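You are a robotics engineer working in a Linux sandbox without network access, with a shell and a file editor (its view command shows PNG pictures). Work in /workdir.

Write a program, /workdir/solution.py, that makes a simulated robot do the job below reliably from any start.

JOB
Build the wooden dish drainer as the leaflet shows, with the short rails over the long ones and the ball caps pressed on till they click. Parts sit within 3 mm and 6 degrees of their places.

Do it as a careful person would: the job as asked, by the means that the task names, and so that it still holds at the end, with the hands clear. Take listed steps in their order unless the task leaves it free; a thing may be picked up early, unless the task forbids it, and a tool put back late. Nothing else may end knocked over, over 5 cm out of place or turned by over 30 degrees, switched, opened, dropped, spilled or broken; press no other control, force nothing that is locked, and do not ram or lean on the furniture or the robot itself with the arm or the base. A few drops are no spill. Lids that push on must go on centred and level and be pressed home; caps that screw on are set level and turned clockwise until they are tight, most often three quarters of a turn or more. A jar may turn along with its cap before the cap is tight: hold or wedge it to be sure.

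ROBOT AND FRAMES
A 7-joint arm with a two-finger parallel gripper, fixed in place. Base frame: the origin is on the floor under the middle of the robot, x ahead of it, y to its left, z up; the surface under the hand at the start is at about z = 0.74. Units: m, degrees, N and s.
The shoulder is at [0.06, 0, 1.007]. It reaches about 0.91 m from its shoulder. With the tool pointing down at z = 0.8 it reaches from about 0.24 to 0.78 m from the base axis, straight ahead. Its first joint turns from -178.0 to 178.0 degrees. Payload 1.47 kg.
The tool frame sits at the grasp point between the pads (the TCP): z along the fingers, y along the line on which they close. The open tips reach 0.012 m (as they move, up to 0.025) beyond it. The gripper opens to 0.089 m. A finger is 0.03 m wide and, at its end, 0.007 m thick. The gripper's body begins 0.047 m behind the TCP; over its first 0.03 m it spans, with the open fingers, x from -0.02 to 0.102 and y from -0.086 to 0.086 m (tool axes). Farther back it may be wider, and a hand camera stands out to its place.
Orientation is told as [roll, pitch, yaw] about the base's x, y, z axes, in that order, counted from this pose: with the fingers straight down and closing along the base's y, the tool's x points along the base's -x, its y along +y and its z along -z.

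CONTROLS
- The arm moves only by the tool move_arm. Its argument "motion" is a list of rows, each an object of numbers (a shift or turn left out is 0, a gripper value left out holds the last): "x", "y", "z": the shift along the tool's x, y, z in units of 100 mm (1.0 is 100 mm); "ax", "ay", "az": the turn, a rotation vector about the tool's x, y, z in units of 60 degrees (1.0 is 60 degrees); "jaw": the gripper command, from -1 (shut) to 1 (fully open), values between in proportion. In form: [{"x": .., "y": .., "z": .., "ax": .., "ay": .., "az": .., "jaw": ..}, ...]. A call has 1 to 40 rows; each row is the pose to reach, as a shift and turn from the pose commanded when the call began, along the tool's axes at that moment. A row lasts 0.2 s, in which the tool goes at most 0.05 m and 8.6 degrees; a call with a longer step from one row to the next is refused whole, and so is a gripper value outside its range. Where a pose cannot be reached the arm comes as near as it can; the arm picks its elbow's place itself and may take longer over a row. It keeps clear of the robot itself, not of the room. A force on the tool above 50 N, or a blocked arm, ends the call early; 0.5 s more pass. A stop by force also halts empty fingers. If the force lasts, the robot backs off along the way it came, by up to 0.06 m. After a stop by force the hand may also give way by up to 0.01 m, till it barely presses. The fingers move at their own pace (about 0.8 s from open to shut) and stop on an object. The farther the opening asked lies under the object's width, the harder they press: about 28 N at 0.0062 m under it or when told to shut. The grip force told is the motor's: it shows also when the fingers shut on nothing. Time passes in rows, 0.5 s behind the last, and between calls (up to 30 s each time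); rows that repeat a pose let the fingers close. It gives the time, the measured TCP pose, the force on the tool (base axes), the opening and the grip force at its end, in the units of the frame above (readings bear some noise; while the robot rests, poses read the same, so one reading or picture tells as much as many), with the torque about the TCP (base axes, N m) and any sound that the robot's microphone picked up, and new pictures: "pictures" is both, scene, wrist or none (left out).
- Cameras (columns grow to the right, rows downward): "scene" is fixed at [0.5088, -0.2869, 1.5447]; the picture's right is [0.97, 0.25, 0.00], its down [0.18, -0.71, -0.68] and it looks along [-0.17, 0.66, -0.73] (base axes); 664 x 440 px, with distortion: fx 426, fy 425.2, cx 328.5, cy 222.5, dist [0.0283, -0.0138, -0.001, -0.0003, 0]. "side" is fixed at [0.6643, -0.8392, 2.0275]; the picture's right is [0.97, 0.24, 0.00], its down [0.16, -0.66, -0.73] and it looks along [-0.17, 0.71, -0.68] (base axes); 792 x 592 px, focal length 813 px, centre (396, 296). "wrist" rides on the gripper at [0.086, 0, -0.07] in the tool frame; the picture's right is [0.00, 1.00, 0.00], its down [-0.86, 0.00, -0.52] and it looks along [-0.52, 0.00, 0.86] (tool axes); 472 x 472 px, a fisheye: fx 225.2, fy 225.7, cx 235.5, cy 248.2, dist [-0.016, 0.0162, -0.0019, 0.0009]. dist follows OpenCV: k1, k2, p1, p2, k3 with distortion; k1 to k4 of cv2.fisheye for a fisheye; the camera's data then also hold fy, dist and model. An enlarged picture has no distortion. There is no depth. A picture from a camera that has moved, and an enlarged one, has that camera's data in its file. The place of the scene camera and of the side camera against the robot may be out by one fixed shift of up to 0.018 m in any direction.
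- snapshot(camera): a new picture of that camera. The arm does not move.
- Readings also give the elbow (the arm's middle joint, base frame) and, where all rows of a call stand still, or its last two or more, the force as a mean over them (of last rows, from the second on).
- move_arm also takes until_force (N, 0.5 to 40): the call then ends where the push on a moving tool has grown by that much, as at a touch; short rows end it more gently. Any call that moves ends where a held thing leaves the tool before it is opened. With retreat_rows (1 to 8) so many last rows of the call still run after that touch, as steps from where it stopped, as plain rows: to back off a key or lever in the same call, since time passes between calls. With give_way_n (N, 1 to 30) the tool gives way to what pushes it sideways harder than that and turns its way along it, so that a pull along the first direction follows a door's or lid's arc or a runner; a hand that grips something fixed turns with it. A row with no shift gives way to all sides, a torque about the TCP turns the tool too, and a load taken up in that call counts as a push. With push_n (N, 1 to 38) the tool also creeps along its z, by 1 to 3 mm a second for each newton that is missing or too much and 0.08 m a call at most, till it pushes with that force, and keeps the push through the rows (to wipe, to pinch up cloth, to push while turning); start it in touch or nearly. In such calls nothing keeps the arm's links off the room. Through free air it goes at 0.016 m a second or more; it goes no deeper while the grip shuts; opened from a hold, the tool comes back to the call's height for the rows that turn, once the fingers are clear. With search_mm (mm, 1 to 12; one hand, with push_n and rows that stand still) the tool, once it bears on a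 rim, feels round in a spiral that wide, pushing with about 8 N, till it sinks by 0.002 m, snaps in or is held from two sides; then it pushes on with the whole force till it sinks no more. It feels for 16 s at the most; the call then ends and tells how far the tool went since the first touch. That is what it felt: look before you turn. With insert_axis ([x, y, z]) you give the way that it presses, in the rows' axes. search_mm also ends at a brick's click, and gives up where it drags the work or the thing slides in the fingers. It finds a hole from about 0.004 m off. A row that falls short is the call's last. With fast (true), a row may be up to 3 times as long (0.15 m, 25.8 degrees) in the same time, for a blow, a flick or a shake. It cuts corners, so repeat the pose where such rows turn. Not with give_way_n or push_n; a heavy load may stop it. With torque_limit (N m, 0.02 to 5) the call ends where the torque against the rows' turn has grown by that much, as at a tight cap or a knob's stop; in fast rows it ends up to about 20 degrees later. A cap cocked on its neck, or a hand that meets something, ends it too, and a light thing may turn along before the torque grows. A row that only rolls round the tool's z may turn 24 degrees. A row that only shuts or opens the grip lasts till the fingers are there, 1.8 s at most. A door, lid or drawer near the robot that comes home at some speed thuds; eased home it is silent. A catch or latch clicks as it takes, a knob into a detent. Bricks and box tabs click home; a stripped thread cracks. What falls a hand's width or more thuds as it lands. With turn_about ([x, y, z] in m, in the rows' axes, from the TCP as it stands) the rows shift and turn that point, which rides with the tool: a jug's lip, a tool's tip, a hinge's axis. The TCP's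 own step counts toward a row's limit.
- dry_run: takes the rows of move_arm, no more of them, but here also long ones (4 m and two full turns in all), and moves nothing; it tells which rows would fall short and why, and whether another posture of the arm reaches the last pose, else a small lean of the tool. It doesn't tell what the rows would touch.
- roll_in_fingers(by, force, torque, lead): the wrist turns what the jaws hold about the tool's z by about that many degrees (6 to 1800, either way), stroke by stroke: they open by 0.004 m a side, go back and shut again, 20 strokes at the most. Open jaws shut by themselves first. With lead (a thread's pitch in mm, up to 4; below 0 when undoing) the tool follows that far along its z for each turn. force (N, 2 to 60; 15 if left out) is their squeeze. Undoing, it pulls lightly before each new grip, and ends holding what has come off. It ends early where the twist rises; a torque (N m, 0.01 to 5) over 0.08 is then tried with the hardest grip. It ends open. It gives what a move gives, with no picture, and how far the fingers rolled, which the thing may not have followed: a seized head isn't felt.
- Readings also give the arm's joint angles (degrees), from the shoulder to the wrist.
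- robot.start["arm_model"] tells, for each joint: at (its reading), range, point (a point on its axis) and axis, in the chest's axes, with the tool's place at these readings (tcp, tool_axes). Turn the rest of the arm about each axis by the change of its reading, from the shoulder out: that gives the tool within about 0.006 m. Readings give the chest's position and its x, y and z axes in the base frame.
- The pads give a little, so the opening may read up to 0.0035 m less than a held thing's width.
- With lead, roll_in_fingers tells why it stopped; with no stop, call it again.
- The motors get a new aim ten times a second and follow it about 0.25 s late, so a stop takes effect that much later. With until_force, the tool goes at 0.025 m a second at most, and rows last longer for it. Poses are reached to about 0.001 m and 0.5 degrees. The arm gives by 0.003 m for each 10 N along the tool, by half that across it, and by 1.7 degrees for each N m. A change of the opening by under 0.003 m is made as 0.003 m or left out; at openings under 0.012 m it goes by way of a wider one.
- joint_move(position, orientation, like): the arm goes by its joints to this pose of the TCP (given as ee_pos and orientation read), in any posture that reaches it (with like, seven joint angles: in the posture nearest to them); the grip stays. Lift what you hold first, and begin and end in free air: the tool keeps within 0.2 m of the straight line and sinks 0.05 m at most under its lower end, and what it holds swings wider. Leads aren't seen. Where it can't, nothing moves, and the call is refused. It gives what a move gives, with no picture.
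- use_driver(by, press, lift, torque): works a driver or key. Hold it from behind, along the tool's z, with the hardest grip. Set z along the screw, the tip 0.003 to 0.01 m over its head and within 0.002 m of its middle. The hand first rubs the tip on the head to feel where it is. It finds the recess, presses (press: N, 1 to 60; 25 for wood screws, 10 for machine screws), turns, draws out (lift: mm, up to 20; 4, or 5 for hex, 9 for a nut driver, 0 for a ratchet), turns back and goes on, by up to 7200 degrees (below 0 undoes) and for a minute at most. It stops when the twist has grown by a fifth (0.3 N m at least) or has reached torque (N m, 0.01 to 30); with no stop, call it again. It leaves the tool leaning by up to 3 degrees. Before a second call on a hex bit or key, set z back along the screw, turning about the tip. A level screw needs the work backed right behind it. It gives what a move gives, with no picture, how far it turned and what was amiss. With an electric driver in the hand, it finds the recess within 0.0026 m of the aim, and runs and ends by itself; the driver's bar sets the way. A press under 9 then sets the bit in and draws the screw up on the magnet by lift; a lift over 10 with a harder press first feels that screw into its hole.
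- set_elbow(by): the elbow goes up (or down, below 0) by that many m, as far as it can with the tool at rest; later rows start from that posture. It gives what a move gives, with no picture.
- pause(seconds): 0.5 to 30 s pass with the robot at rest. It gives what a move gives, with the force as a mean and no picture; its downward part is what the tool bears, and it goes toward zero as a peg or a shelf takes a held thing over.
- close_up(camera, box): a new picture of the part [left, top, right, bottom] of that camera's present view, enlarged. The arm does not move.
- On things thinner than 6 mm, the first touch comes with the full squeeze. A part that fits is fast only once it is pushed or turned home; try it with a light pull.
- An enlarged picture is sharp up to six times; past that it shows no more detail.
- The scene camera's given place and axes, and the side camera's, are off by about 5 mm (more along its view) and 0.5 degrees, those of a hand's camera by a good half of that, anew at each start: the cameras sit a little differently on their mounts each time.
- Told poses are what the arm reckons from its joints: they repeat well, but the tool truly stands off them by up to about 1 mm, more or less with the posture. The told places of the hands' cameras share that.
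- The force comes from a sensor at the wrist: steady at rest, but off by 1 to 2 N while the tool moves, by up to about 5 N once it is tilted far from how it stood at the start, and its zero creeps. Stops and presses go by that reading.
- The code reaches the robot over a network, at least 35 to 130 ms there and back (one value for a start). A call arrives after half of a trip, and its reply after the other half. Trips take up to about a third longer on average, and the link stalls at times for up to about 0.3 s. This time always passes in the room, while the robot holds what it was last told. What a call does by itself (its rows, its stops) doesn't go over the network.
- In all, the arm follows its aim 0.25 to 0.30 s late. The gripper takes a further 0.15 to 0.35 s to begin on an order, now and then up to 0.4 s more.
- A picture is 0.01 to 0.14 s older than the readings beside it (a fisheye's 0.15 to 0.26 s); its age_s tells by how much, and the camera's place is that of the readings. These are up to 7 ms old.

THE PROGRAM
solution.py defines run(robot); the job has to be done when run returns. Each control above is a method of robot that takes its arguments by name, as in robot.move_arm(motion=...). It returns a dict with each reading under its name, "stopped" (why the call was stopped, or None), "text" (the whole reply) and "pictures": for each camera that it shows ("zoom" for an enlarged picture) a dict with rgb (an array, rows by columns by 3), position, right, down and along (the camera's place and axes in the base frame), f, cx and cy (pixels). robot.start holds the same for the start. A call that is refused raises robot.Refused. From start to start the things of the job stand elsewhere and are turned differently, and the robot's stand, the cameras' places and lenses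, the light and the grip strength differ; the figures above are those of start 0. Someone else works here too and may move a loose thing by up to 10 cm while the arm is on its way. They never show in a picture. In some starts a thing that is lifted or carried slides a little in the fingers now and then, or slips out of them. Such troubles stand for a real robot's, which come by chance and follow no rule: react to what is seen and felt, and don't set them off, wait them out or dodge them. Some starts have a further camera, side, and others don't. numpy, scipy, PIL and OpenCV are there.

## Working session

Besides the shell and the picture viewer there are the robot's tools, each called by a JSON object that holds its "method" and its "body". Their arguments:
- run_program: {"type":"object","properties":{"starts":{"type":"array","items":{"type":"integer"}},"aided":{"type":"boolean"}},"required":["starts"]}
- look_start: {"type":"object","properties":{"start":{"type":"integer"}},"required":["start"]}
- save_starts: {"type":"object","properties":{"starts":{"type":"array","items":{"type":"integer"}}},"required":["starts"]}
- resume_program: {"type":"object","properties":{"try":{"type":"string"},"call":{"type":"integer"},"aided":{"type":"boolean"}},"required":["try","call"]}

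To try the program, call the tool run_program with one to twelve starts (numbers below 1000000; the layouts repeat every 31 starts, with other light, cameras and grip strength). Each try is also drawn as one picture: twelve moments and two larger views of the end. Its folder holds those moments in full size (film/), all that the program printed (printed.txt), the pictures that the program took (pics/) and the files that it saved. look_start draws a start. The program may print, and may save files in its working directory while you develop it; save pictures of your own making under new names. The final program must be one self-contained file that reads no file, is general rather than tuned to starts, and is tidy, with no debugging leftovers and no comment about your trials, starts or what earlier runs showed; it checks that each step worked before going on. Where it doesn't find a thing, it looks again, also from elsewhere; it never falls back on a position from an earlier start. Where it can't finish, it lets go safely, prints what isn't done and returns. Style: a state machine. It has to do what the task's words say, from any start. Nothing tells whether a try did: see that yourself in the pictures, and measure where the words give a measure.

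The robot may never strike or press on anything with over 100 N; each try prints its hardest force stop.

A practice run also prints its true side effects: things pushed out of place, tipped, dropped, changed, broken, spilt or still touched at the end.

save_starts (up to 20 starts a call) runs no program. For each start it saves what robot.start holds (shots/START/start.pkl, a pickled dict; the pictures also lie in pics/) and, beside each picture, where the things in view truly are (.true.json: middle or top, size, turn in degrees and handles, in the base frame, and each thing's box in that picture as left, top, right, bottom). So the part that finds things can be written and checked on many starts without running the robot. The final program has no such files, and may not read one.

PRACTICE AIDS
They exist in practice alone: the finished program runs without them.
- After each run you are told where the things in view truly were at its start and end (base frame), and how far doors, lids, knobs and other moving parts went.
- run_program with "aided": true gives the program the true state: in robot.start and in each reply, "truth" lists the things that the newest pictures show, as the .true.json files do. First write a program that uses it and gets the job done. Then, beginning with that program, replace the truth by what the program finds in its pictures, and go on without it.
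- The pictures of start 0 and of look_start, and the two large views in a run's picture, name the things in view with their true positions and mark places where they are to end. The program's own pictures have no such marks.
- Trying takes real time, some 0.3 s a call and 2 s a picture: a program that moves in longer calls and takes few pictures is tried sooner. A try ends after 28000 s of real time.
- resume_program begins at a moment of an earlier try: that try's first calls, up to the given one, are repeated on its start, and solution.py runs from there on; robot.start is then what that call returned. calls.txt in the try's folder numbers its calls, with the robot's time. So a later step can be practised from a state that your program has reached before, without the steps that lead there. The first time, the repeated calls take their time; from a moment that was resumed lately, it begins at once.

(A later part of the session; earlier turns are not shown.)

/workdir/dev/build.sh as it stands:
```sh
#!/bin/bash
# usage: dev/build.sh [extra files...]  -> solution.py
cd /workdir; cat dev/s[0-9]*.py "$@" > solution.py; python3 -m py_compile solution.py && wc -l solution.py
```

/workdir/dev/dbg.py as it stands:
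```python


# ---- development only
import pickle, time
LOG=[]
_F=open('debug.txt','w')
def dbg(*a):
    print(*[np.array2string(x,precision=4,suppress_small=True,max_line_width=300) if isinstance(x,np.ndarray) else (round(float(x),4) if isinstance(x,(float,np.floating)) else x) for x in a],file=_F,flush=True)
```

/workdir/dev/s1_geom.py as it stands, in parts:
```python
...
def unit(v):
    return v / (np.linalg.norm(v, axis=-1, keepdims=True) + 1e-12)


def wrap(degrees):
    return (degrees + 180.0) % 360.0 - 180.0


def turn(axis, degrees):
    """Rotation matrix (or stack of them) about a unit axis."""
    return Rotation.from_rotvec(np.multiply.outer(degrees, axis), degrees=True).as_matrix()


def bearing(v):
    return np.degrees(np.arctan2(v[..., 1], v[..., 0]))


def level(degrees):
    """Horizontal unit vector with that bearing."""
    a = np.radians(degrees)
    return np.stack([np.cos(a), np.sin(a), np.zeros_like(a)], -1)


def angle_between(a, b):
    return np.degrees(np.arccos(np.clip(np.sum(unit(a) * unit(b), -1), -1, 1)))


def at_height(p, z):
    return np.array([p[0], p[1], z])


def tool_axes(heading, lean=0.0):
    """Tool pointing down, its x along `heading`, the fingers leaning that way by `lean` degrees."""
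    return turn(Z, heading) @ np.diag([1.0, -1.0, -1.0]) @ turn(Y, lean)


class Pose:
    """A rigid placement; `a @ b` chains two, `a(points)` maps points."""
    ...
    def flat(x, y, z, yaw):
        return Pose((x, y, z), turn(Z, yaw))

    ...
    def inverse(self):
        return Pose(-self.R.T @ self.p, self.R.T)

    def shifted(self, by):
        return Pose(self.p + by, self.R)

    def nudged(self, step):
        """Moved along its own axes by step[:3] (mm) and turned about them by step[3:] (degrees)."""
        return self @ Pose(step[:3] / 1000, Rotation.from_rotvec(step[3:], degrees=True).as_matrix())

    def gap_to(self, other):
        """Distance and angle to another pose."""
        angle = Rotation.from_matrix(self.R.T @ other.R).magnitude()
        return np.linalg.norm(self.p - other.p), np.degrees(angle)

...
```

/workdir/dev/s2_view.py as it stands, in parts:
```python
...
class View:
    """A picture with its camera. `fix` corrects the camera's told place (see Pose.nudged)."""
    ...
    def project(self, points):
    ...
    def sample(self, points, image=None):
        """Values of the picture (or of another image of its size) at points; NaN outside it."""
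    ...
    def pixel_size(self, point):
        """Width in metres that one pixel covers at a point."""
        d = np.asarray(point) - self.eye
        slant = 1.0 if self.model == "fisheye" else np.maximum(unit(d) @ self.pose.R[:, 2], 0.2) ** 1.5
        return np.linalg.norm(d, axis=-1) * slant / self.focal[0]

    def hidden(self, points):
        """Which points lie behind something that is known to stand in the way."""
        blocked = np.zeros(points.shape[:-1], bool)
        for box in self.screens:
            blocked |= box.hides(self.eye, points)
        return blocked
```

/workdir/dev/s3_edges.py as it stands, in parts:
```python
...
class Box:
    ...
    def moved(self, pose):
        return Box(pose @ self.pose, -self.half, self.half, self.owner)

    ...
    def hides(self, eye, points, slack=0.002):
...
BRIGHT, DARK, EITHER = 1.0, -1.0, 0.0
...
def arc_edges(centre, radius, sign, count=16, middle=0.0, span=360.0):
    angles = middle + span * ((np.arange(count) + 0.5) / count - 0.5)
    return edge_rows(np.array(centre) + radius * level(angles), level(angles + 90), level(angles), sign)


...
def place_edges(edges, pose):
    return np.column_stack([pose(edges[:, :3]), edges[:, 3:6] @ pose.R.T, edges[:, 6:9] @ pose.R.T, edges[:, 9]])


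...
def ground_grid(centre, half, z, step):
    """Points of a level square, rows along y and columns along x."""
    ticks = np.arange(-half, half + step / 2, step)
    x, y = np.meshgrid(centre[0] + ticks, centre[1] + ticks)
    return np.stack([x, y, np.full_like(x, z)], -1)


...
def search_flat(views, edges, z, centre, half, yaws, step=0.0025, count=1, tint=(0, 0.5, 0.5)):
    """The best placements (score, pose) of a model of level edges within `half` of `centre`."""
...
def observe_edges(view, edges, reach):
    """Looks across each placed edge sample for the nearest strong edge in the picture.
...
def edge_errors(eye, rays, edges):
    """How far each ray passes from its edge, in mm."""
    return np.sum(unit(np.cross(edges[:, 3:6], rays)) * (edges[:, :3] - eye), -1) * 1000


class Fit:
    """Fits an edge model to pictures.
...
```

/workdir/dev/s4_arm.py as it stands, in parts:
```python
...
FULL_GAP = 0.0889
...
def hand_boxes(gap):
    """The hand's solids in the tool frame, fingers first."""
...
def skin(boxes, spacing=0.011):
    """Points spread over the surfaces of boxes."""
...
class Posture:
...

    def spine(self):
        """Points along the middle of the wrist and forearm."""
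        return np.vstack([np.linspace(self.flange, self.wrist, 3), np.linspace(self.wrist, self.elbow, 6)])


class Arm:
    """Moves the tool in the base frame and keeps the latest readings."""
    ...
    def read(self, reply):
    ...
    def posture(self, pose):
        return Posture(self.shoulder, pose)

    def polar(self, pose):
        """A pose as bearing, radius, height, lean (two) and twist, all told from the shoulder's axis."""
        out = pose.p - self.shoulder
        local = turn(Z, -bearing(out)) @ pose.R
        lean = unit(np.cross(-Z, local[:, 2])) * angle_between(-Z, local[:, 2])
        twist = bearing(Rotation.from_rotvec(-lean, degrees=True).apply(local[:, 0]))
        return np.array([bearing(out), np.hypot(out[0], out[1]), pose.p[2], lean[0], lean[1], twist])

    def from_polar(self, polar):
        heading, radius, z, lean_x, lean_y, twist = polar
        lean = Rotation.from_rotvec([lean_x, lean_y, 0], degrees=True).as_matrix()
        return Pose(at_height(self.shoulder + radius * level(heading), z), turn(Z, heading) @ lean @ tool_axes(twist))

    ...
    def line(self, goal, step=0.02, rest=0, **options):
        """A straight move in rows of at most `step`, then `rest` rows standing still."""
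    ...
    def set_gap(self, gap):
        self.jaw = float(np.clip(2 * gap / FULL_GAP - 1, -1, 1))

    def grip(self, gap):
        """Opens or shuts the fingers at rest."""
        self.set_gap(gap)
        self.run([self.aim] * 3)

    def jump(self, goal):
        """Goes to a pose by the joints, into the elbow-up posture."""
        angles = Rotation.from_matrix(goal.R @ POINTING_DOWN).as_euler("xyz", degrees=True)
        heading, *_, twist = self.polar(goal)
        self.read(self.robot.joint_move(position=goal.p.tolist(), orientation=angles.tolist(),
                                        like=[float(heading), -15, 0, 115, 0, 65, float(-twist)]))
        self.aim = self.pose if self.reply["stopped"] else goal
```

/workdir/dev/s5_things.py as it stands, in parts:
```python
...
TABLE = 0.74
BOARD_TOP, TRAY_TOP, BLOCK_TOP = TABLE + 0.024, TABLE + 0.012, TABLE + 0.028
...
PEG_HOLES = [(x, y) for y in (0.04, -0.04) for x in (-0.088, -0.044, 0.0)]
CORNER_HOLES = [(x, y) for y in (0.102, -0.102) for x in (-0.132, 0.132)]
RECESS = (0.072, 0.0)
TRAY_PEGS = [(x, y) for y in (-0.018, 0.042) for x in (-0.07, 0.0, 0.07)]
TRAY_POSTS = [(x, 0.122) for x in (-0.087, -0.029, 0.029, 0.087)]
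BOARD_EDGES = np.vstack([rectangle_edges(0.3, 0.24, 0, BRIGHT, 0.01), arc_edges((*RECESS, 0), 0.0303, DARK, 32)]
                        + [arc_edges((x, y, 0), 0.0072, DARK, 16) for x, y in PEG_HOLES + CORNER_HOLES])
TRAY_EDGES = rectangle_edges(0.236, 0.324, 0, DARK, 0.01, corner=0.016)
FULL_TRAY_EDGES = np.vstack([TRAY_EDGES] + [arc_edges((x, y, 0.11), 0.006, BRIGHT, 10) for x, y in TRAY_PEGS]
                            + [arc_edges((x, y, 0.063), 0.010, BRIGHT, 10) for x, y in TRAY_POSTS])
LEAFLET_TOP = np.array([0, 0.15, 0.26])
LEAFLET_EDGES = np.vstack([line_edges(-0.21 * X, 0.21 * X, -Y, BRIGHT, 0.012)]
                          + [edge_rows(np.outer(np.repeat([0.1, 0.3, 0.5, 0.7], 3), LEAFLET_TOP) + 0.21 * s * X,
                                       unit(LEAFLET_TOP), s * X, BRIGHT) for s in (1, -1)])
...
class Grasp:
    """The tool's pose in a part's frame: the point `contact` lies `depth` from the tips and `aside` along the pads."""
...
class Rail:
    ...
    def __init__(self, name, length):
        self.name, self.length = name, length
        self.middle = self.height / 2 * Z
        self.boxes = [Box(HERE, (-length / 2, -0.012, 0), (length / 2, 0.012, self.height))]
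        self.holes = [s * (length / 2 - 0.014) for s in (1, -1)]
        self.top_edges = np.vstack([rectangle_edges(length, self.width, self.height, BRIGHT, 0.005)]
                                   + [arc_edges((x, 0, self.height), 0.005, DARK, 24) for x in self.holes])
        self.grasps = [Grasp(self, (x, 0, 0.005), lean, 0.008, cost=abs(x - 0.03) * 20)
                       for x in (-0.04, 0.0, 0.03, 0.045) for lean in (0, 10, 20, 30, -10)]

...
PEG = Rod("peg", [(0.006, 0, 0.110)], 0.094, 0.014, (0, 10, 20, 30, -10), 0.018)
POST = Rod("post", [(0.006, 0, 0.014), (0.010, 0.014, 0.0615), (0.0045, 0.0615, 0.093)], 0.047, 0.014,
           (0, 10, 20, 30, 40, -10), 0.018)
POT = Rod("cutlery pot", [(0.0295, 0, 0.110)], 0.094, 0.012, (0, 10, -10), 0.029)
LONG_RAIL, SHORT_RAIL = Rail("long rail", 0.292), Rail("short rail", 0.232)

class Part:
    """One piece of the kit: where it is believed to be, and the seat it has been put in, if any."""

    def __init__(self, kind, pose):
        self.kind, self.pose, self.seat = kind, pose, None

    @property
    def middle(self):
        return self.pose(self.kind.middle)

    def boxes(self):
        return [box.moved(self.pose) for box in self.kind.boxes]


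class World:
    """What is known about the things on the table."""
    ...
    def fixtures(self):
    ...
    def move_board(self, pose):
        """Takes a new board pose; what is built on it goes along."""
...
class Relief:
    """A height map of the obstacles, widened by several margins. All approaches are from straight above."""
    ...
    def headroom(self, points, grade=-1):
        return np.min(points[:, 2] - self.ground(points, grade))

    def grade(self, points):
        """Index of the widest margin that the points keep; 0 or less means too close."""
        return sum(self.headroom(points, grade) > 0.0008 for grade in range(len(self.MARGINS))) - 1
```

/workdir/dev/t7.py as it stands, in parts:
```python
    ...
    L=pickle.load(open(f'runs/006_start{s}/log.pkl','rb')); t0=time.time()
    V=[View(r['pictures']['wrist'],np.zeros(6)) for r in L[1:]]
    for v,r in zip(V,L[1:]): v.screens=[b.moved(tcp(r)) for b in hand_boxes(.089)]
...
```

View /workdir/v/m1.png

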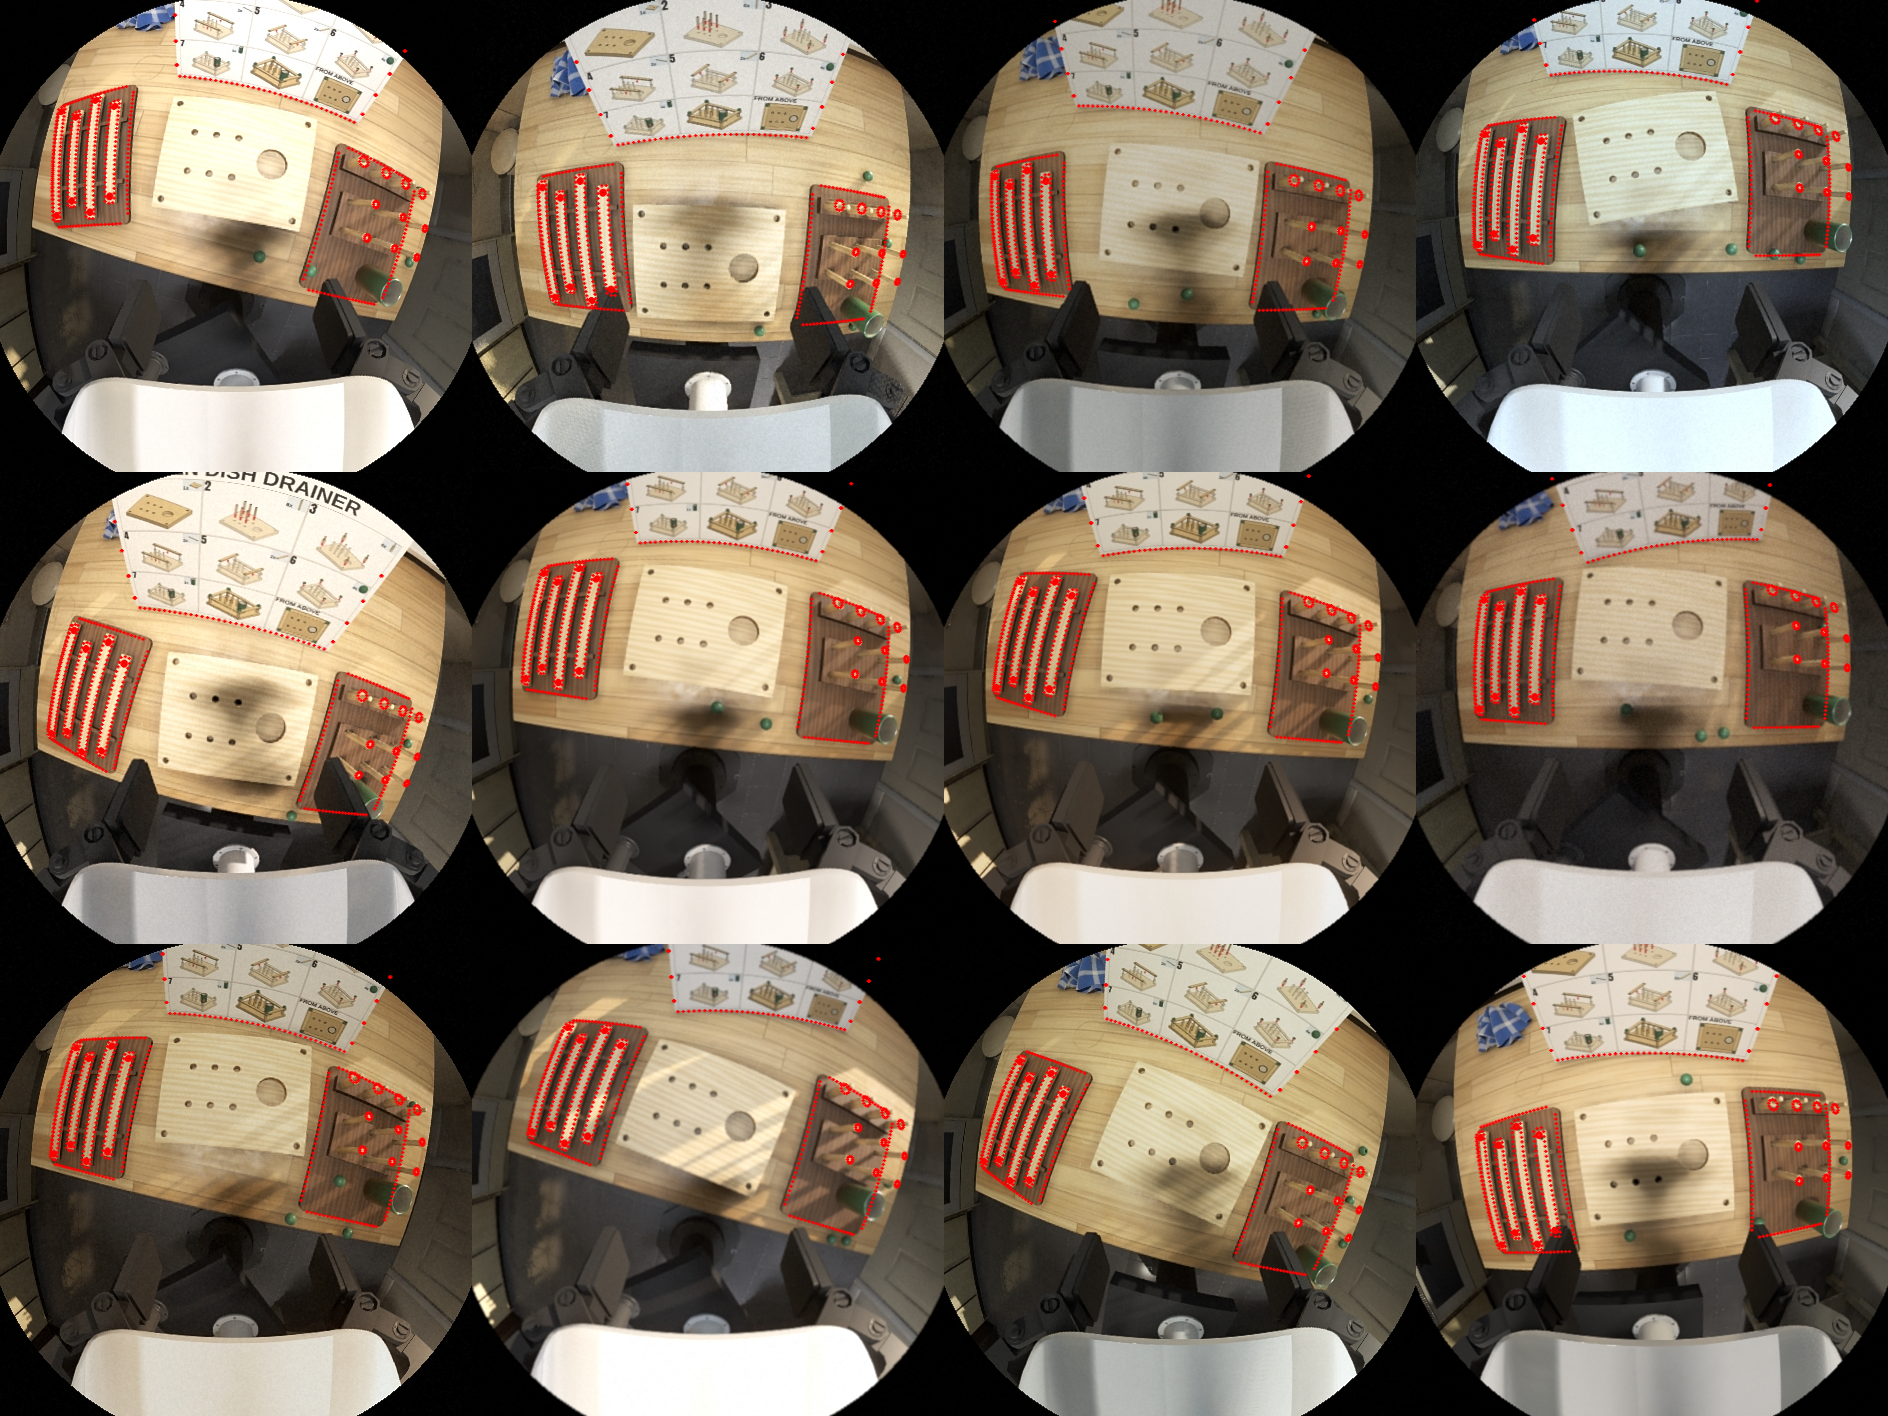

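```bash
cd /workdir
python3 - <<'EOF'
s=open('/workdir/dev/s5_things.py').read()
s=s.replace('''Grasp(self, (x, 0, 0.005), lean, 0.008, cost=abs(x - 0.03) * 20)''','''Grasp(self, (x, 0, 0.005), lean, 0.008, -0.0002 * lean, abs(x - 0.03) * 20)''')
s=s.replace('''

class Part:''','''TRAY_RAILS = [(kind, Pose.flat(x, 0, 0.01, 90))
              for kind, x in zip((LONG_RAIL, SHORT_RAIL) * 2, (-0.084, -0.028, 0.028, 0.084))]
RAIL_TRAY_EDGES = np.vstack([TRAY_EDGES] + [place_edges(kind.top_edges[::2], pose) for kind, pose in TRAY_RAILS])


class Seat:
    """A part's place in the board's frame, and how far above it the part first meets its hole or pin."""

    def __init__(self, kind, pose, entry):
        self.kind, self.pose, self.entry = kind, pose, entry


SHOULDER = 0.0475
SEATS = ([Seat(PEG, Pose((x, y, -0.016)), 0.016) for x, y in PEG_HOLES]
         + [Seat(POST, Pose((x, y, -0.014)), 0.014) for x, y in CORNER_HOLES]
         + [Seat(LONG_RAIL, Pose((0, y, SHOULDER)), 0.0315) for y in (0.102, -0.102)]
         + [Seat(SHORT_RAIL, Pose.flat(x, 0, SHOULDER + 0.01, 90), 0.0215) for x in (-0.132, 0.132)]
         + [Seat(POT, Pose((*RECESS, -0.012)), 0.012)])


class Part:''',1)
s=s.replace('FULL_TRAY_EDGES = np.vstack([TRAY_EDGES] + [arc_edges((x, y, 0.11), 0.006, BRIGHT, 10) for x, y in TRAY_PEGS]\n                            +','PEG_TRAY_EDGES = np.vstack([TRAY_EDGES] + [arc_edges((x, y, 0.11), 0.006, BRIGHT, 10) for x, y in TRAY_PEGS]\n                           +')
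open('/workdir/dev/s5_things.py','w').write(s)
EOF
cat > dev/s6_pilot.py <<'EOF'


# ---------------------------------------------------------------- planning moves

class Setback(Exception):
    """A step could not be carried out as planned."""


class Pilot:
    """Chooses tool poses that keep clear of things, and takes the arm from one to the next."""

    HEADROOM = 0.02
    GRADE_COST = (np.inf, 8.0, 2.5, 0.6, 0.0)

    def __init__(self, arm, world):
        self.arm, self.world = arm, world
        self.load = self.grip = None

    def cloud(self, *gaps):
        """Points on the hand at some openings, in the tool frame."""
        return skin([box for gap in gaps for box in hand_boxes(gap)])

    def carried_boxes(self):
        """The hand and its load, in the tool frame."""
        load = [box.moved(self.grip) for box in self.load.kind.boxes] if self.load else []
        return hand_boxes(self.arm.gap) + load

    def lifted(self, pose, cloud, relief):
        """The pose raised until it is in free air."""
        return pose.shifted(max(0.0, self.HEADROOM - relief.headroom(pose(cloud))) * Z)

    def cost(self, pose, cloud, relief, rise):
        """How awkward a pose is, with a straight lift by `rise`; infinite if it is not to be used."""
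        low = self.arm.posture(pose)
        if not low.easy:
            return np.inf
        high = self.arm.posture(pose.shifted(rise * Z))
        if not high.easy or relief.headroom(low.spine()) < 0.09:
            return np.inf
        strain = max(0.0, max(low.span, high.span) - 0.615) * 100 + max(0.0, 30 - min(low.bend, high.bend)) / 10
        return self.GRADE_COST[max(relief.grade(pose(cloud)), 0)] + strain + abs(low.roll) / 120 + low.swivel / 60

    def best_hold(self, kind, pose, grasp, cloud, relief, rise):
        """The cheapest (cost, tool pose) for a grasp on a part at a pose, over the part's symmetries."""
        tools = [pose @ spin @ grasp.tool for spin in kind.spins]
        return min(((self.cost(tool, cloud, relief, rise), tool) for tool in tools), key=lambda option: option[0])

    def plan(self, part, goal):
        """The tool pose for taking a part so that it can also be put at `goal`, or None."""
        kind = part.kind
        cloud, relief = self.cloud(kind.width, kind.opening), Relief(self.world.solids(but=part))
        best, choice = np.inf, None
        for grasp in sorted(kind.grasps, key=lambda grasp: grasp.cost):
            if grasp.cost < best:
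                cost, tool = self.best_hold(kind, part.pose, grasp, cloud, relief, 0.07)
                if grasp.cost + cost < best:
                    cost += grasp.cost + self.best_hold(kind, goal, grasp, cloud, relief, 0.07)[0]
                    if cost < best:
                        best, choice = cost, tool
        return choice

    def placing_pose(self, goal):
        """The tool pose that puts the load, as it sits in the hand now, at `goal`; or None."""
        kind = self.load.kind
        cloud, relief = self.cloud(kind.width, kind.opening), Relief(self.world.solids(but=self.load))
        tools = [goal @ spin @ self.grip.inverse() for spin in kind.spins]
        costs = [self.cost(tool, cloud, relief, 0.06) for tool in tools]
        return tools[np.argmin(costs)] if np.isfinite(min(costs)) else None

    def route(self, goal, cloud, relief):
        """Rows that swing the tool round the base to `goal`, over whatever stands between; or None."""
        start, end = self.arm.polar(self.arm.aim), self.arm.polar(goal)
        end[0] = start[0] + wrap(end[0] - start[0])
        t = np.linspace(0, 1, 31)[:, None]
        for pull in (0.0, 0.15, 0.4, 0.7, 1.0):
            path = start + t * (end - start)
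            homing = pull * np.sin(np.pi * t).clip(0) ** 0.7
            path[:, 1:2] += homing * (0.46 - path[:, 1:2])
            path[:, 3:5] *= 1 - homing ** 2
            floor = np.array([self.lifted(self.arm.from_polar(point), cloud, relief).p[2] for point in path])
            floor = np.minimum(np.maximum.accumulate(floor), np.maximum.accumulate(floor[::-1])[::-1])
            path[:, 2] = np.maximum(floor, np.maximum(np.r_[floor[0], floor[:-1]], np.r_[floor[1:], floor[-1]]))
            path = np.vstack([start, path, end])
            poses = [self.arm.from_polar(point) for point in path]
            if all(self.arm.posture(pose).possible for pose in poses[1:]):
                return self._pace(path, poses)
        return None

    def _pace(self, path, poses):
        """Cuts a path into rows, starting and ending gently."""
        steps = np.array([a.gap_to(b) for a, b in zip(poses, poses[1:])]) / [0.03, 6.5]
        marks = np.r_[0, np.cumsum(steps.max(1) + 1e-6)]
        count = int(marks[-1]) + 3
        speed = np.minimum(1, np.minimum(np.arange(1, count + 1), np.arange(count, 0, -1)) / 2.5)
        times = np.cumsum(speed) / speed.sum() * marks[-1]
        return [self.arm.from_polar(point) for point in np.array([np.interp(times, marks, c) for c in path.T]).T]

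    def travel(self, goal, gap=None):
        """Goes to the free air at or over a pose and comes to rest there, opening the fingers to `gap`."""
        cloud = skin(self.carried_boxes() + (hand_boxes(gap) if gap else []))
        relief = Relief(self.world.solids(but=self.load))
        goal = self.lifted(goal, cloud, relief)
        rows = self.route(goal, cloud, relief)
        if rows is None:
            raise Setback("no free way")
        if gap:
            self.arm.set_gap(gap)
        stopped = self.arm.run(rows + [goal] * 2)
        if stopped:
            raise Setback(stopped)

    def rise(self, least=0.0):
        """Straight up into free air."""
        start = self.arm.aim.shifted(least * Z)
        goal = self.lifted(start, skin(self.carried_boxes()), Relief(self.world.solids(but=self.load)))
        stopped = self.arm.line(goal, 0.012, rest=2)
        if stopped:
            raise Setback(stopped)
EOF
cat > dev/s7_eyes.py <<'EOF'


# ---------------------------------------------------------------- looking

def greenness(view):
    red, green, blue = np.moveaxis(cv2.GaussianBlur(view.rgb, (0, 0), 0.7), -1, 0)
    return (green - np.maximum(red, blue)) / (green + 20)


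class Eyes:
    """Takes pictures with the wrist camera and measures things in them."""

    def __init__(self, robot, arm, world, pilot):
        self.robot, self.arm, self.world, self.pilot = robot, arm, world, pilot
        self.fix = np.zeros(6)
        self.mount = arm.pose.inverse() @ View(robot.start["pictures"]["wrist"], self.fix).told

    def screen(self, views, but=None):
        """Tells views what stands in their way, leaving out the part that is being looked for."""
        solids = self.world.fixtures() + [box for part in self.world.parts
                                          if part not in (but, self.pilot.load) for box in part.boxes()]
        for view in views:
            view.screens = solids + (view.hand if but is self.pilot.load else view.hand + view.load)
        return views

    def _view(self, picture):
        view = View(picture, self.fix)
        boxes = [box.moved(self.arm.pose) for box in self.pilot.carried_boxes()]
        count = len(hand_boxes(0.0))
        view.hand, view.load = boxes[:count], boxes[count:]
        return self.screen([view])[0]

    def wide(self):
        return self._view(self.robot.snapshot(camera="wrist")["pictures"]["wrist"])

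    def close(self, wide, points, margin):
        """An enlarged picture of the part of a wide view that shows some points."""
        pixels = wide.project(points)
        low, high = pixels.min(0), pixels.max(0)
        half = np.clip((high - low).max() / 2 + margin / wide.pixel_size(np.mean(points, 0)), 40, 115)
        middle = np.clip((low + high) / 2, half + 1, wide.width - half - 1)
        box = [float(value) for value in (*(middle - half), *(middle + half))]
        return self._view(self.robot.close_up(camera="wrist", box=box)["pictures"]["zoom"])

    def both(self, points, margin):
        wide = self.wide()
        return [wide, self.close(wide, np.array(points), margin)]

    def aimed_at(self, target, twist, lean, distance, off_axis=0.0):
        """The tool pose that shows a target from a distance, `off_axis` degrees above the picture's middle."""
        axes = tool_axes(bearing(target - self.arm.shoulder) + twist, lean)
        sight = self.mount(distance * turn(X, off_axis) @ Z)
        return Pose(target - axes @ sight, axes)

    def vantage(self, target, earlier=(), distance=0.19, but=None):
        """A reachable pose with a clear sight of a target, from a side unlike those of `earlier` views."""
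        cloud, relief = self.pilot.cloud(FULL_GAP), Relief(self.world.solids())
        solids = [box for box in self.world.solids(but) if box.distance(target) > 0.002]
        rim = target + 0.014 * np.vstack([np.eye(3), -np.eye(3)[:2]])
        best, choice = np.inf, None
        for twist in range(-135, 136, 45):
            for lean, off_axis in ((0, 0), (-12, 0), (25, 0), (20, 30), (35, 35)):
                for away in distance + np.array([0.0, 0.05, 0.1]):
                    pose = self.aimed_at(target, twist, lean, away, off_axis)
                    if relief.headroom(pose(cloud)) > self.pilot.HEADROOM and self.arm.posture(pose).easy:
                        eye = pose(self.mount.p)
                        apart = min([angle_between(eye - target, view.eye - target) for view in earlier], default=60)
                        blocked = np.any([box.hides(eye, rim) for box in solids], 0).mean()
                        cost = 8 * blocked + max(0, 60 - apart) / 15 + 10 * away + self.arm.aim.gap_to(pose)[1] / 120
                        if cost < best:
                            best, choice = cost, pose
                        break
        if choice is None:
            raise Setback("nowhere to look from")
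        return choice

    def calibrate(self, views):
        """Finds how the camera really sits on the hand, from views of the board from several sides."""
        for reach in (0.006, 0.003, 0.0015):
            board, sightings = self.world.board, []
            for view in views:
                _, seen, points = observe_edges(view, place_edges(BOARD_EDGES, board), reach)
                noise = 2000 * np.maximum(view.pixel_size(points[seen]) * 0.3, reach / 8)
                sightings.append((view.told, BOARD_EDGES[seen], unit(points[seen] - view.eye) @ view.pose.R, noise))

            def moved_board(values):
                return board.nudged(np.array([values[6], values[7], 0, 0, 0, values[8]]))

            def errors(values):
                found = [values[:6] / [3, 3, 3, 0.3, 0.3, 0.3]]
                for told, edges, rays, noise in sightings:
                    camera, placed = told.nudged(values[:6]), place_edges(edges, moved_board(values))
                    found.append(edge_errors(camera.p, rays @ camera.R.T, placed) / noise)
                return np.concatenate(found)

            values = least_squares(errors, np.r_[self.fix, 0, 0, 0], loss="soft_l1").x
            self.fix, self.world.board = values[:6], moved_board(values)
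            for view in views:
                view.pose = view.told.nudged(self.fix)

    def fit_flat(self, edges, pose, views, reaches=(0.008, 0.003, 0.0015)):
        """Fits something that lies level at a known height."""
        return Fit(lambda eye: edges, pose, views, [8, 8, 0, 0, 0, 3], reaches)

    def track_board(self, views):
        """Brings the board's pose up to date. False if the board is not where it was."""
        fit = self.fit_flat(BOARD_EDGES, self.world.board, self.screen(views), (0.005, 0.002, 0.001))
        dbg('board', fit.change, fit.doubt, fit.support, fit.share)
        if fit.share < 0.5:
            return False
        self.world.move_board(fit.pose)
        return True

    def fit_part(self, part, views, spread, reaches, frame=None):
        fit = Fit(part.kind.edges, part.pose, self.screen(views, but=part), spread, reaches, frame)
        dbg('fit', part.kind.name, fit.pose.p, fit.change, fit.doubt, fit.support, fit.share)
        dbg_draw(part, views, fit)
        return fit

    def find_pot(self, views, centre, half):
        """The best place for an upright pot, going by its green rim and wall."""
        grid = ground_grid(centre, half, 0.0, 0.004)
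        best = (0.0, None)
        for base in (TRAY_TOP,):
            score = 0
            for view in views:
                green = np.clip(cv2.GaussianBlur(greenness(view), (0, 0), 0.8) / 0.12, 0, 1)
                facing = bearing(view.eye - grid)
                probes = [grid + 0.028 * level(angle) + (base + POT.height) * Z for angle in np.arange(0, 360, 20.0)]
                probes += [grid + 0.0295 * level(facing + angle) + (base + z) * Z
                           for angle in (-50, 0, 50) for z in (0.01, 0.05, 0.09)]
                mouth = np.nan_to_num(view.sample(grid + (base + POT.height) * Z, green))
                score = score + np.mean([np.nan_to_num(view.sample(p, green)) for p in probes], 0) * (1 - mouth)
            cell = np.unravel_index(np.argmax(score), score.shape)
            best = max(best, (score[cell], Pose(at_height(grid[cell], base))), key=lambda option: option[0])
        return best
EOF
cat > dev/s8_job.py <<'EOF'


# ---------------------------------------------------------------- the job

class Job:
    """The state machine. Each state is a method that returns the next state, or None at the end."""

    def __init__(self, robot):
        self.robot = robot
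        self.arm, self.world = Arm(robot), World()
        self.pilot = Pilot(self.arm, self.world)
        self.eyes = Eyes(robot, self.arm, self.world, self.pilot)
        self.seat = self.part = self.hold = None

    def run(self):
        state = self.find_board
        while state:
            dbg('==', state.__name__, self.arm.reply['time_s'], self.arm.joints)
            state = state()

    def overlook(self, heading, radius=0.38):
        return Pose(at_height(self.arm.shoulder + radius * level(heading), 1.1), tool_axes(heading, 18))

    def find_board(self):
        views = [View(picture, np.zeros(6)) for picture in self.robot.start["pictures"].values()]
        ahead = self.arm.shoulder + 0.3 * level(bearing(self.arm.pose.p - self.arm.shoulder))
        found = [search_flat([view], BOARD_EDGES, BOARD_TOP, ahead, 0.65, np.arange(0, 360, 3), 0.004)[0]
                 for view in views]
        dbg([(round(s, 2), p.p.round(3)) for s, p in found])
        guess = max(found, key=lambda option: option[0])[1]
        self.arm.jump(self.overlook(bearing(guess.p - self.arm.shoulder)))
        self.arm.run([self.arm.aim] * 2)
        view = self.eyes.wide()
        score, pose = search_flat([view], BOARD_EDGES, BOARD_TOP, guess.p, 0.1, np.arange(0, 360, 2))[0]
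        self.world.board = self.eyes.fit_flat(BOARD_EDGES, pose, [view]).pose
        dbg(score, self.world.board.p, self.world.board.yaw)
        self.views = [view]
        return self.survey

    def survey(self):
        world, eyes = self.world, self.eyes
        heading = bearing(world.board.p - self.arm.shoulder)
        views = self.views
        for side in (38, -38):
            self.pilot.travel(self.overlook(heading + side, 0.42))
            views.append(eyes.wide())
        all_round = np.arange(0, 360, 3)
        behind = world.board.p + 0.22 * level(heading)
        score, pose = search_flat(views, LEAFLET_EDGES, TABLE, behind, 0.25, heading + np.arange(-150, -29, 3), 0.005,
                                  tint=(0, 0, 1))[0]
        world.leaflet = pose
        dbg('leaflet', score, pose.p, pose.yaw)
        corners = world.board([(x, y, 0) for x, y in CORNER_HOLES])
        near = []
        for twist, lean, distance in ((-80, 0, 0.27), (80, 0, 0.27), (0, 28, 0.27)):
            pose = eyes.aimed_at(world.board.p, twist, lean, distance)
            self.pilot.travel(pose)
            near += eyes.both(corners, 0.01)
        eyes.calibrate(views + near)
        dbg('fix', eyes.fix, world.board.p, world.board.yaw)
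        score, pose = search_flat(views, PEG_TRAY_EDGES, TRAY_TOP, world.board.p, 0.5, all_round, 0.004)[0]
        fit = eyes.fit_flat(PEG_TRAY_EDGES, pose, views)
        world.peg_tray = fit.pose
        dbg('peg tray', score, fit.share, fit.pose.p, fit.pose.yaw)
        score, pose = search_flat(views, RAIL_TRAY_EDGES, TRAY_TOP, world.board.p, 0.5, all_round, 0.004)[0]
        fit = eyes.fit_flat(RAIL_TRAY_EDGES, pose, views)
        world.rail_tray = fit.pose
        dbg('rail tray', score, fit.share, fit.pose.p, fit.pose.yaw)
        world.parts = ([Part(PEG, world.peg_tray @ Pose((x, y, 0))) for x, y in TRAY_PEGS]
                       + [Part(POST, world.peg_tray @ Pose((x, y, 0.002))) for x, y in TRAY_POSTS]
                       + [Part(kind, world.rail_tray @ pose) for kind, pose in TRAY_RAILS])
        score, pose = eyes.find_pot(views, world.peg_tray.p, 0.25)
        dbg('pot', score, pose.p)
        world.parts.append(Part(POT, pose))
        return self.choose

    def choose(self):
        taken = [part.seat for part in self.world.parts]
        self.seat = next((seat for seat in SEATS if seat not in taken), None)
        if self.seat is None:
            return None
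        loose = [part for part in self.world.parts if part.kind is self.seat.kind and not part.seat]
        self.part = min(loose, key=lambda part: np.linalg.norm(part.middle - self.world.board.p))
        return self.approach

    def approach(self):
        part, kind = self.part, self.part.kind
        hold = self.pilot.plan(part, self.world.board @ self.seat.pose)
        if hold is None:
            raise Setback("no grasp")
        dbg('hold', kind.name, self.arm.polar(hold))
        mount = part.pose.inverse() @ hold
        self.pilot.travel(hold, kind.opening)
        if kind.is_round:
            views = self.eyes.both([part.pose.p, part.pose(kind.height * Z)], kind.width)
            fit = self.eyes.fit_part(part, views, [3, 3, 0, 0, 0, 0], (0.005, 0.002, 0.001))
        else:
            views = self.eyes.both([hold(0.1 * X), hold.p], 0.02)
            fit = self.eyes.fit_part(part, views, [3, 3, 0, 0, 0, 2], (0.005, 0.002, 0.001))
        part.pose = fit.pose
        self.hold = part.pose @ mount
        return self.pick

    def pick(self):
        arm, part = self.arm, self.part
        arm.line(Pose(at_height(self.hold.p, arm.aim.p[2] - 0.005), self.hold.R), 0.005)
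        stopped = arm.line(self.hold, 0.005, rest=1, until_force=6)
        dbg('down', stopped, (arm.pose.p - self.hold.p) * 1000, arm.force)
        if stopped:
            raise Setback(stopped)
        before = arm.pose
        arm.grip(0)
        dbg('shut', arm.gap, arm.force, arm.torque, (arm.pose.p - before.p) * 1000)
        self.pilot.load, self.pilot.grip = part, before.inverse() @ part.pose
        self.pilot.rise(0.03)
        return self.carry

    def carry(self):
        goal = self.pilot.placing_pose(self.world.board @ self.seat.pose)
        if goal is None:
            raise Setback("no way to place")
        dbg('goal', self.arm.polar(goal))
        self.pilot.travel(goal.shifted((self.seat.entry + 0.012) * Z))
        return self.place

    def aligned(self):
        """The tool pose, nearest the present one, that has the load in its seat."""
        seat, held = self.world.board @ self.seat.pose, self.arm.pose @ self.pilot.grip
        spin = (seat.inverse() @ held).yaw
        spin = spin if self.part.kind.is_round else 180 * round(spin / 180)
        return seat @ Pose(R=turn(Z, spin)) @ self.pilot.grip.inverse()

    def place(self):
        arm, part, kind, seat = self.arm, self.part, self.part.kind, self.seat
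        part.pose = arm.pose @ self.pilot.grip
        target = self.world.board @ seat.pose
        if kind.is_round:
            views = self.eyes.both([part.pose.p, target(seat.entry * Z), part.middle], kind.width + 0.01)
        else:
            end = max((part.pose((x, 0, 0)) for x in kind.holes), key=lambda p: arm.pose.inverse()(p)[0])
            views = self.eyes.both([end, arm.pose(0.04 * X)], 0.02)
        self.eyes.track_board(views)
        fit = self.eyes.fit_part(part, views, [1, 0.5, 0.7, 0.3, 1, 0.3], (0.003, 0.0015, 0.0008), arm.pose)
        self.pilot.grip = arm.pose.inverse() @ fit.pose
        goal = self.aligned()
        dbg('correct', (goal.p - arm.pose.p) * 1000, goal.gap_to(arm.pose))
        arm.line(goal.shifted((seat.entry + 0.008) * Z), 0.005)
        arm.line(goal.shifted((seat.entry + 0.003) * Z), 0.003, rest=1)
        dbg('over', (arm.pose.p - goal.p) * 1000, arm.pose.gap_to(goal)[1])
        stopped = arm.line(goal.shifted(-0.008 * Z), 0.003, until_force=5)
        dbg('in', stopped, (arm.pose.p - goal.p) * 1000, arm.force, arm.torque)
        if arm.pose.p[2] - goal.p[2] > seat.entry - 0.005:
            arm.run([arm.aim] * 3, push_n=8, search_mm=4, insert_axis=(-arm.aim.R[2]).tolist())
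            arm.aim = arm.pose
            dbg('search', arm.reply['stopped'], (arm.pose.p - goal.p) * 1000, arm.force)
        part.pose, part.seat = self.world.board @ seat.pose, seat
        arm.grip(kind.opening)
        self.pilot.load = None
        self.pilot.rise()
        views = self.eyes.both([part.pose.p, part.pose(kind.height * Z)] if kind.is_round else [end, arm.pose(0.04 * X)], 0.03)
        self.eyes.track_board(views)
        self.eyes.fit_part(part, views, [2, 2, 3, 2, 2, 0 if kind.is_round else 1], (0.004, 0.002, 0.001))
        return self.choose


def run(robot):
    Job(robot).run()
EOF
python3 - <<'EOF'
s=open('/workdir/dev/s4_arm.py').read()
s=s.replace('''    def spine(self):''','''    @property
    def possible(self):
        """Good enough to pass through."""
        return 0.17 < self.span < 0.642 and 10 < self.bend < 160 and self.swivel < 100 and abs(self.roll) < 168

    def spine(self):''')
open('/workdir/dev/s4_arm.py','w').write(s)
EOF
cat >> dev/dbg.py <<'EOF'
_N=[0]
def dbg_draw(part,views,fit):
    ims=[]
    for v in views[-2:]:
        im=np.ascontiguousarray(v.rgb[...,::-1].astype(np.uint8))
        if im.shape[:2]!=(472,472): continue
        e=place_edges(part.kind.edges(fit.pose.inverse()(v.eye)),fit.pose); hid=v.hidden(e[:,:3])
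        for u,h in zip(v.project(e[:,:3]),hid):
            if np.all(np.abs(u)<2000): cv2.circle(im,(int(u[0]*16),int(u[1]*16)),14,(255,0,0) if h else (0,0,255),-1,cv2.LINE_AA,4)
        ims.append(im)
    _N[0]+=1; dbg('   pic',_N[0])
    if ims:
        im=np.hstack(ims); cv2.putText(im,str(_N[0]),(4,20),0,.7,(0,255,255),2); cv2.imwrite(f'f{_N[0]:03d}.jpg',im)
EOF
dev/build.sh dev/dbg.py; sed -n 1,40p runs/007_start2/debug.txt | cut -c1-220
```

```text
1162 solution.py
jump err [ 0.   0.3 -0.4] [-0.1  0.1  0.1] F [ 0.1 -0.2  0.2] T [0.03 0.02 0.02] 0.0887 4.7 [-11.4  -1.3  64.7  65.2] [ 0.15 64.64 64.29  0.43]  []
hold err [ 0.1  0.2 -0.4] [-0.1  0.1  0. ] F [ 0.1  -0.15  0.16] T [0.05 0.03 0.02] 0.0887 5.5 [-11.4  -1.3  64.7  65.1] [ 0.15 64.64 64.18  0.43]  []
hold err [ 0.1  0.2 -0.4] [-0.1  0.1  0. ] F [ 0.12 -0.14  0.15] T [0.03 0.03 0.02] 0.0887 6.3 [-11.4  -1.3  64.7  65.1] [ 0.15 64.64 64.18  0.43]  []
hold err [ 0.1  0.2 -0.4] [-0.1  0.1  0. ] F [ 0.14 -0.16  0.11] T [0.02 0.05 0.01] 0.0887 7.1 [-11.4  -1.3  64.7  65.1] [ 0.15 64.64 64.18  0.43]  []
(0, 0, -0.06) err [-0.1  0.3 -0.4] [-0.2  0.1  0. ] F [-0.1  0.1  0.3] T [0.   0.   0.01] 0.0887 8.2 [-11.7  -0.6  54.9  64.5] [ 0.22 54.85 64.26  0.4 ]  []
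hold err [-0.1  0.3 -0.3] [-0.1  0.1  0. ] F [-0.01 -0.02  0.29] T [0.04 0.03 0.01] 0.0887 9.0 [-11.6  -0.6  54.8  64.5] [ 0.16 54.75 64.21  0.4 ]  []
hold err [ 0.   0.3 -0.3] [-0.1  0.1  0. ] F [-0.02 -0.03  0.29] T [0.03 0.01 0.01] 0.0887 10.2 [-11.6  -0.6  54.8  64.5] [ 0.16 54.75 64.22  0.4 ]  []
(0.0003, 0, 0) err [-0.4  0.3 -0.3] [-0.1  0.1  0. ] F [0.  0.  0.2] T [0.01 0.01 0.01] 0.0887 11.0 [-11.6  -0.6  54.8  64.5] [ 0.16 54.75 64.21  0.4 ]  []
hold err [-0.3  0.3 -0.3] [-0.1  0.1  0. ] F [-0.04 -0.03  0.28] T [0.04 0.   0.01] 0.0887 11.8 [-11.6  -0.6  54.8  64.5] [ 0.16 54.75 64.22  0.4 ]  []
hold err [-0.4  0.3 -0.3] [-0.1  0.1  0. ] F [-0.04 -0.07  0.27] T [0.02 0.02 0.01] 0.0887 12.9 [-11.6  -0.6  54.8  64.5] [ 0.16 54.75 64.21  0.4 ]  []
(0.0003, 0, 0) err [ 0.2 -0.1  0.2] [-0.1  0.1  0. ] F [ 0.  -0.1  0.3] T [0.02 0.01 0.01] 0.0887 13.7 [-11.7  -0.5  54.8  64.5] [ 0.16 54.86 64.21  0.4 ]  []
hold err [ 0.1 -0.1  0. ] [-0.1  0.1  0. ] F [ 0.07 -0.06  0.36] T [0.02 0.01 0.01] 0.0887 14.5 [-11.6  -0.5  54.8  64.5] [ 0.16 54.82 64.21  0.4 ]  []
hold err [ 0.1 -0.1  0. ] [-0.1  0.1  0. ] F [ 0.08 -0.03  0.34] T [0.02 0.04 0.01] 0.0887 15.7 [-11.7  -0.5  54.8  64.5] [ 0.16 54.82 64.21  0.4 ]  []
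(-0.001, 0.0005, 0) err [-0.1  0.  -0.2] [-0.1  0.1  0. ] F [ 0.  -0.1  0.3] T [ 0.02 -0.01  0.01] 0.0887 16.5 [-11.6  -0.6  54.8  64.5] [ 0.16 54.75 64.21  0.4 ]  []
hold err [-0.   0.  -0.1] [-0.1  0.1  0. ] F [-0.19 -0.07  0.34] T [ 0.02 -0.05  0.01] 0.0887 17.3 [-11.6  -0.6  54.8  64.5] [ 0.16 54.77 64.22  0.4 ]  []
hold err [-0.   0.  -0.1] [-0.1  0.1  0. ] F [-0.2  -0.05  0.34] T [ 0.02 -0.04  0.02] 0.0887 18.4 [-11.6  -0.6  54.8  64.5] [ 0.16 54.77 64.22  0.4 ]  []
(0.05, 0, 0.02) err [-0.2  0.2 -0.1] [-0.2  0.1  0. ] F [-0.4  0.   0.1] T [ 0.01 -0.05  0.01] 0.0887 19.4 [-10.6   1.   59.7  66. ] [ 0.2  59.68 66.81  0.45]  []
hold err [-0.4  0.2  0. ] [-0.1  0.1  0. ] F [-0.48  0.   -0.04] T [ 0.02 -0.06  0.01] 0.0887 20.2 [-10.6   1.   59.6  65.9] [ 0.15 59.56 66.76  0.45]  []
hold err [-0.4  0.2  0. ] [-0.1  0.1  0. ] F [-0.49 -0.01 -0.05] T [ 0.01 -0.07  0.01] 0.0887 21.4 [-10.6   1.   59.6  65.9] [ 0.15 59.56 66.76  0.45]  []
(-0.05, 0, 0) err [-0.6  0.1 -0.4] [-0.1  0.1  0. ] F [-0.1 -0.3 -0.2] T [ 0.05 -0.01  0.01] 0.0887 23.0 [-11.7  -0.9  58.   64.8] [ 0.16 58.03 64.18  0.41]  []
hold err [-0.1  0.1 -0.2] [-0.1  0.1  0. ] F [ 0.   -0.25 -0.01] T [0.04 0.01 0.02] 0.0887 23.8 [-11.7  -0.9  58.1  64.8] [ 0.16 58.07 64.21  0.41]  []
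hold err [-0.1  0.1 -0.2] [-0.1  0.1  0. ] F [ 0.   -0.26 -0.05] T [ 0.05 -0.01  0.02] 0.0887 24.9 [-11.7  -0.9  58.1  64.8] [ 0.16 58.07 64.21  0.41]  []
grip err [-0.1  0.1 -0.2] [-0.1  0.1  0. ] F [ 0.01 -0.28 -0.06] T [0.05 0.01 0.02] 0.0303 26.9 [-11.7  -0.9  58.1  64.8] [ 0.16 58.07 64.21  0.41]  []
down err [-0.5  0.5 -0.1] [-0.2  0.1  0. ] F [ 0.1 -0.2  0. ] T [0.04 0.02 0.02] 0.0303 29.1 [-11.7   1.7  41.5  62.8] [ 0.27 41.56 64.32  0.38]  []
shut err [0.5 0.  0.1] [-0.1  0.1  0. ] F [-0.03 -0.28 -0.02] T [ 0.05 -0.02  0.02] 0.0119 30.7 [-11.7   1.7  41.5  62.8] [ 0.2  41.52 64.26  0.38]  []
up err [0.5 0.1 0.1] [-0.1  0.1  0. ] F [ 0.   0.  -0.2] T [0.   0.01 0.01] 0.0119 32.3 [-11.9   0.3  48.2  63.8] [ 0.18 48.17 64.24  0.39]  []
over 0 err [-0.2  0.4 -0.1] [-0.2  0.1  0. ] F [-0.1 -0.1 -0.2] T [0.02 0.01 0.01] 0.0119 33.5 [-11.9   0.8  45.5  63.5] [ 0.25 45.57 64.31  0.38]  []
in err [0.4 0.  0. ] [-0.1  0.1  0. ] F [-0.1  0.   0.3] T [0.   0.   0.01] 0.0119 37.0 [-11.8   1.8  41.5  62.8] [ 0.2  41.5  64.25  0.38] stopped in row 14: the force on the tool []
stopped in row 14: the force on the tool changed by as much as was asked; the commanded pose now lies on the row's line, as far along as the tool got
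hold err [0.5 0.  0. ] [-0.2  0.1  0. ] F [-0.15 -0.12  0.18] T [0.02 0.01 0.01] 0.0119 38.1 [-11.8   1.8  41.6  62.8] [ 0.27 41.63 64.32  0.38]  []
up err [-0.4  0.3 -0.5] [-0.1  0.   0. ] F [-0.2 -0.2  0. ] T [ 0.04 -0.02  0.01] 0.0119 39.3 [-12.    0.8  45.6  63.5] [ 0.25 45.68 64.31  0.38]  []
over 0.001 err [ 0.   0.  -0.5] [-0.1  0.1  0. ] F [ 0.  -0.1 -0.1] T [0.02 0.01 0.  ] 0.0119 40.3 [-12.    0.9  45.5  63.4] [ 0.19 45.43 64.27  0.38]  []
in err [ 0.9 -0.1  0.1] [-0.2  0.1  0. ] F [-0.2  0.1  0.3] T [0.01 0.   0.02] 0.0119 43.9 [-11.9   1.8  41.6  62.8] [ 0.27 41.67 64.33  0.38] stopped in row 14: the force on the tool []
stopped in row 14: the force on the tool changed by as much as was asked; the commanded pose now lies on the row's line, as far along as the tool got
hold err [ 1.  -0.2  0.1] [-0.2  0.1  0. ] F [-0.24  0.16  0.14] T [ 0.   -0.01  0.02] 0.0119 45.1 [-11.9   1.8  41.6  62.8] [ 0.27 41.68 64.32  0.38]  []
up err [-0.9  0.4 -0.8] [ 0.3 -0.4 -0. ] F [-0.2 -0.2 -0.3] T [ 0.04 -0.01  0.01] 0.0119 46.3 [-12.1   1.5  45.5  62.8] [ 0.44 45.51 63.63  0.38]  []
over 0.002 err [-0.3  0.5 -0.7] [ 0.1 -0.3  0. ] F [-0.1 -0.1 -0.3] T [ 0.02 -0.02  0.01] 0.0119 47.2 [-12.    1.6  45.4  62.8] [ 0.44 45.4  63.75  0.38]  []
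in err [ 1.2  0.1 13.7] [ 0.1 -0.3  0. ] F [-0.5  0.   0.3] T [0.01 0.04 0.01] 0.0119 49.4 [-12.    2.   43.9  62.5] [ 0.45 43.8  63.66  0.38] stopped in row 8: the force on the tool  []
stopped in row 8: the force on the tool changed by as much as was asked; the commanded pose now lies on the row's line, as far along as the tool got
hold err [ 1.3  0.1 13.8] [ 0.1 -0.3  0. ] F [-0.53  0.14  0.17] T [0.   0.05 0.01] 0.0119 50.5 [-12.    2.   43.9  62.5] [ 0.45 43.82 63.67  0.38]  []
```

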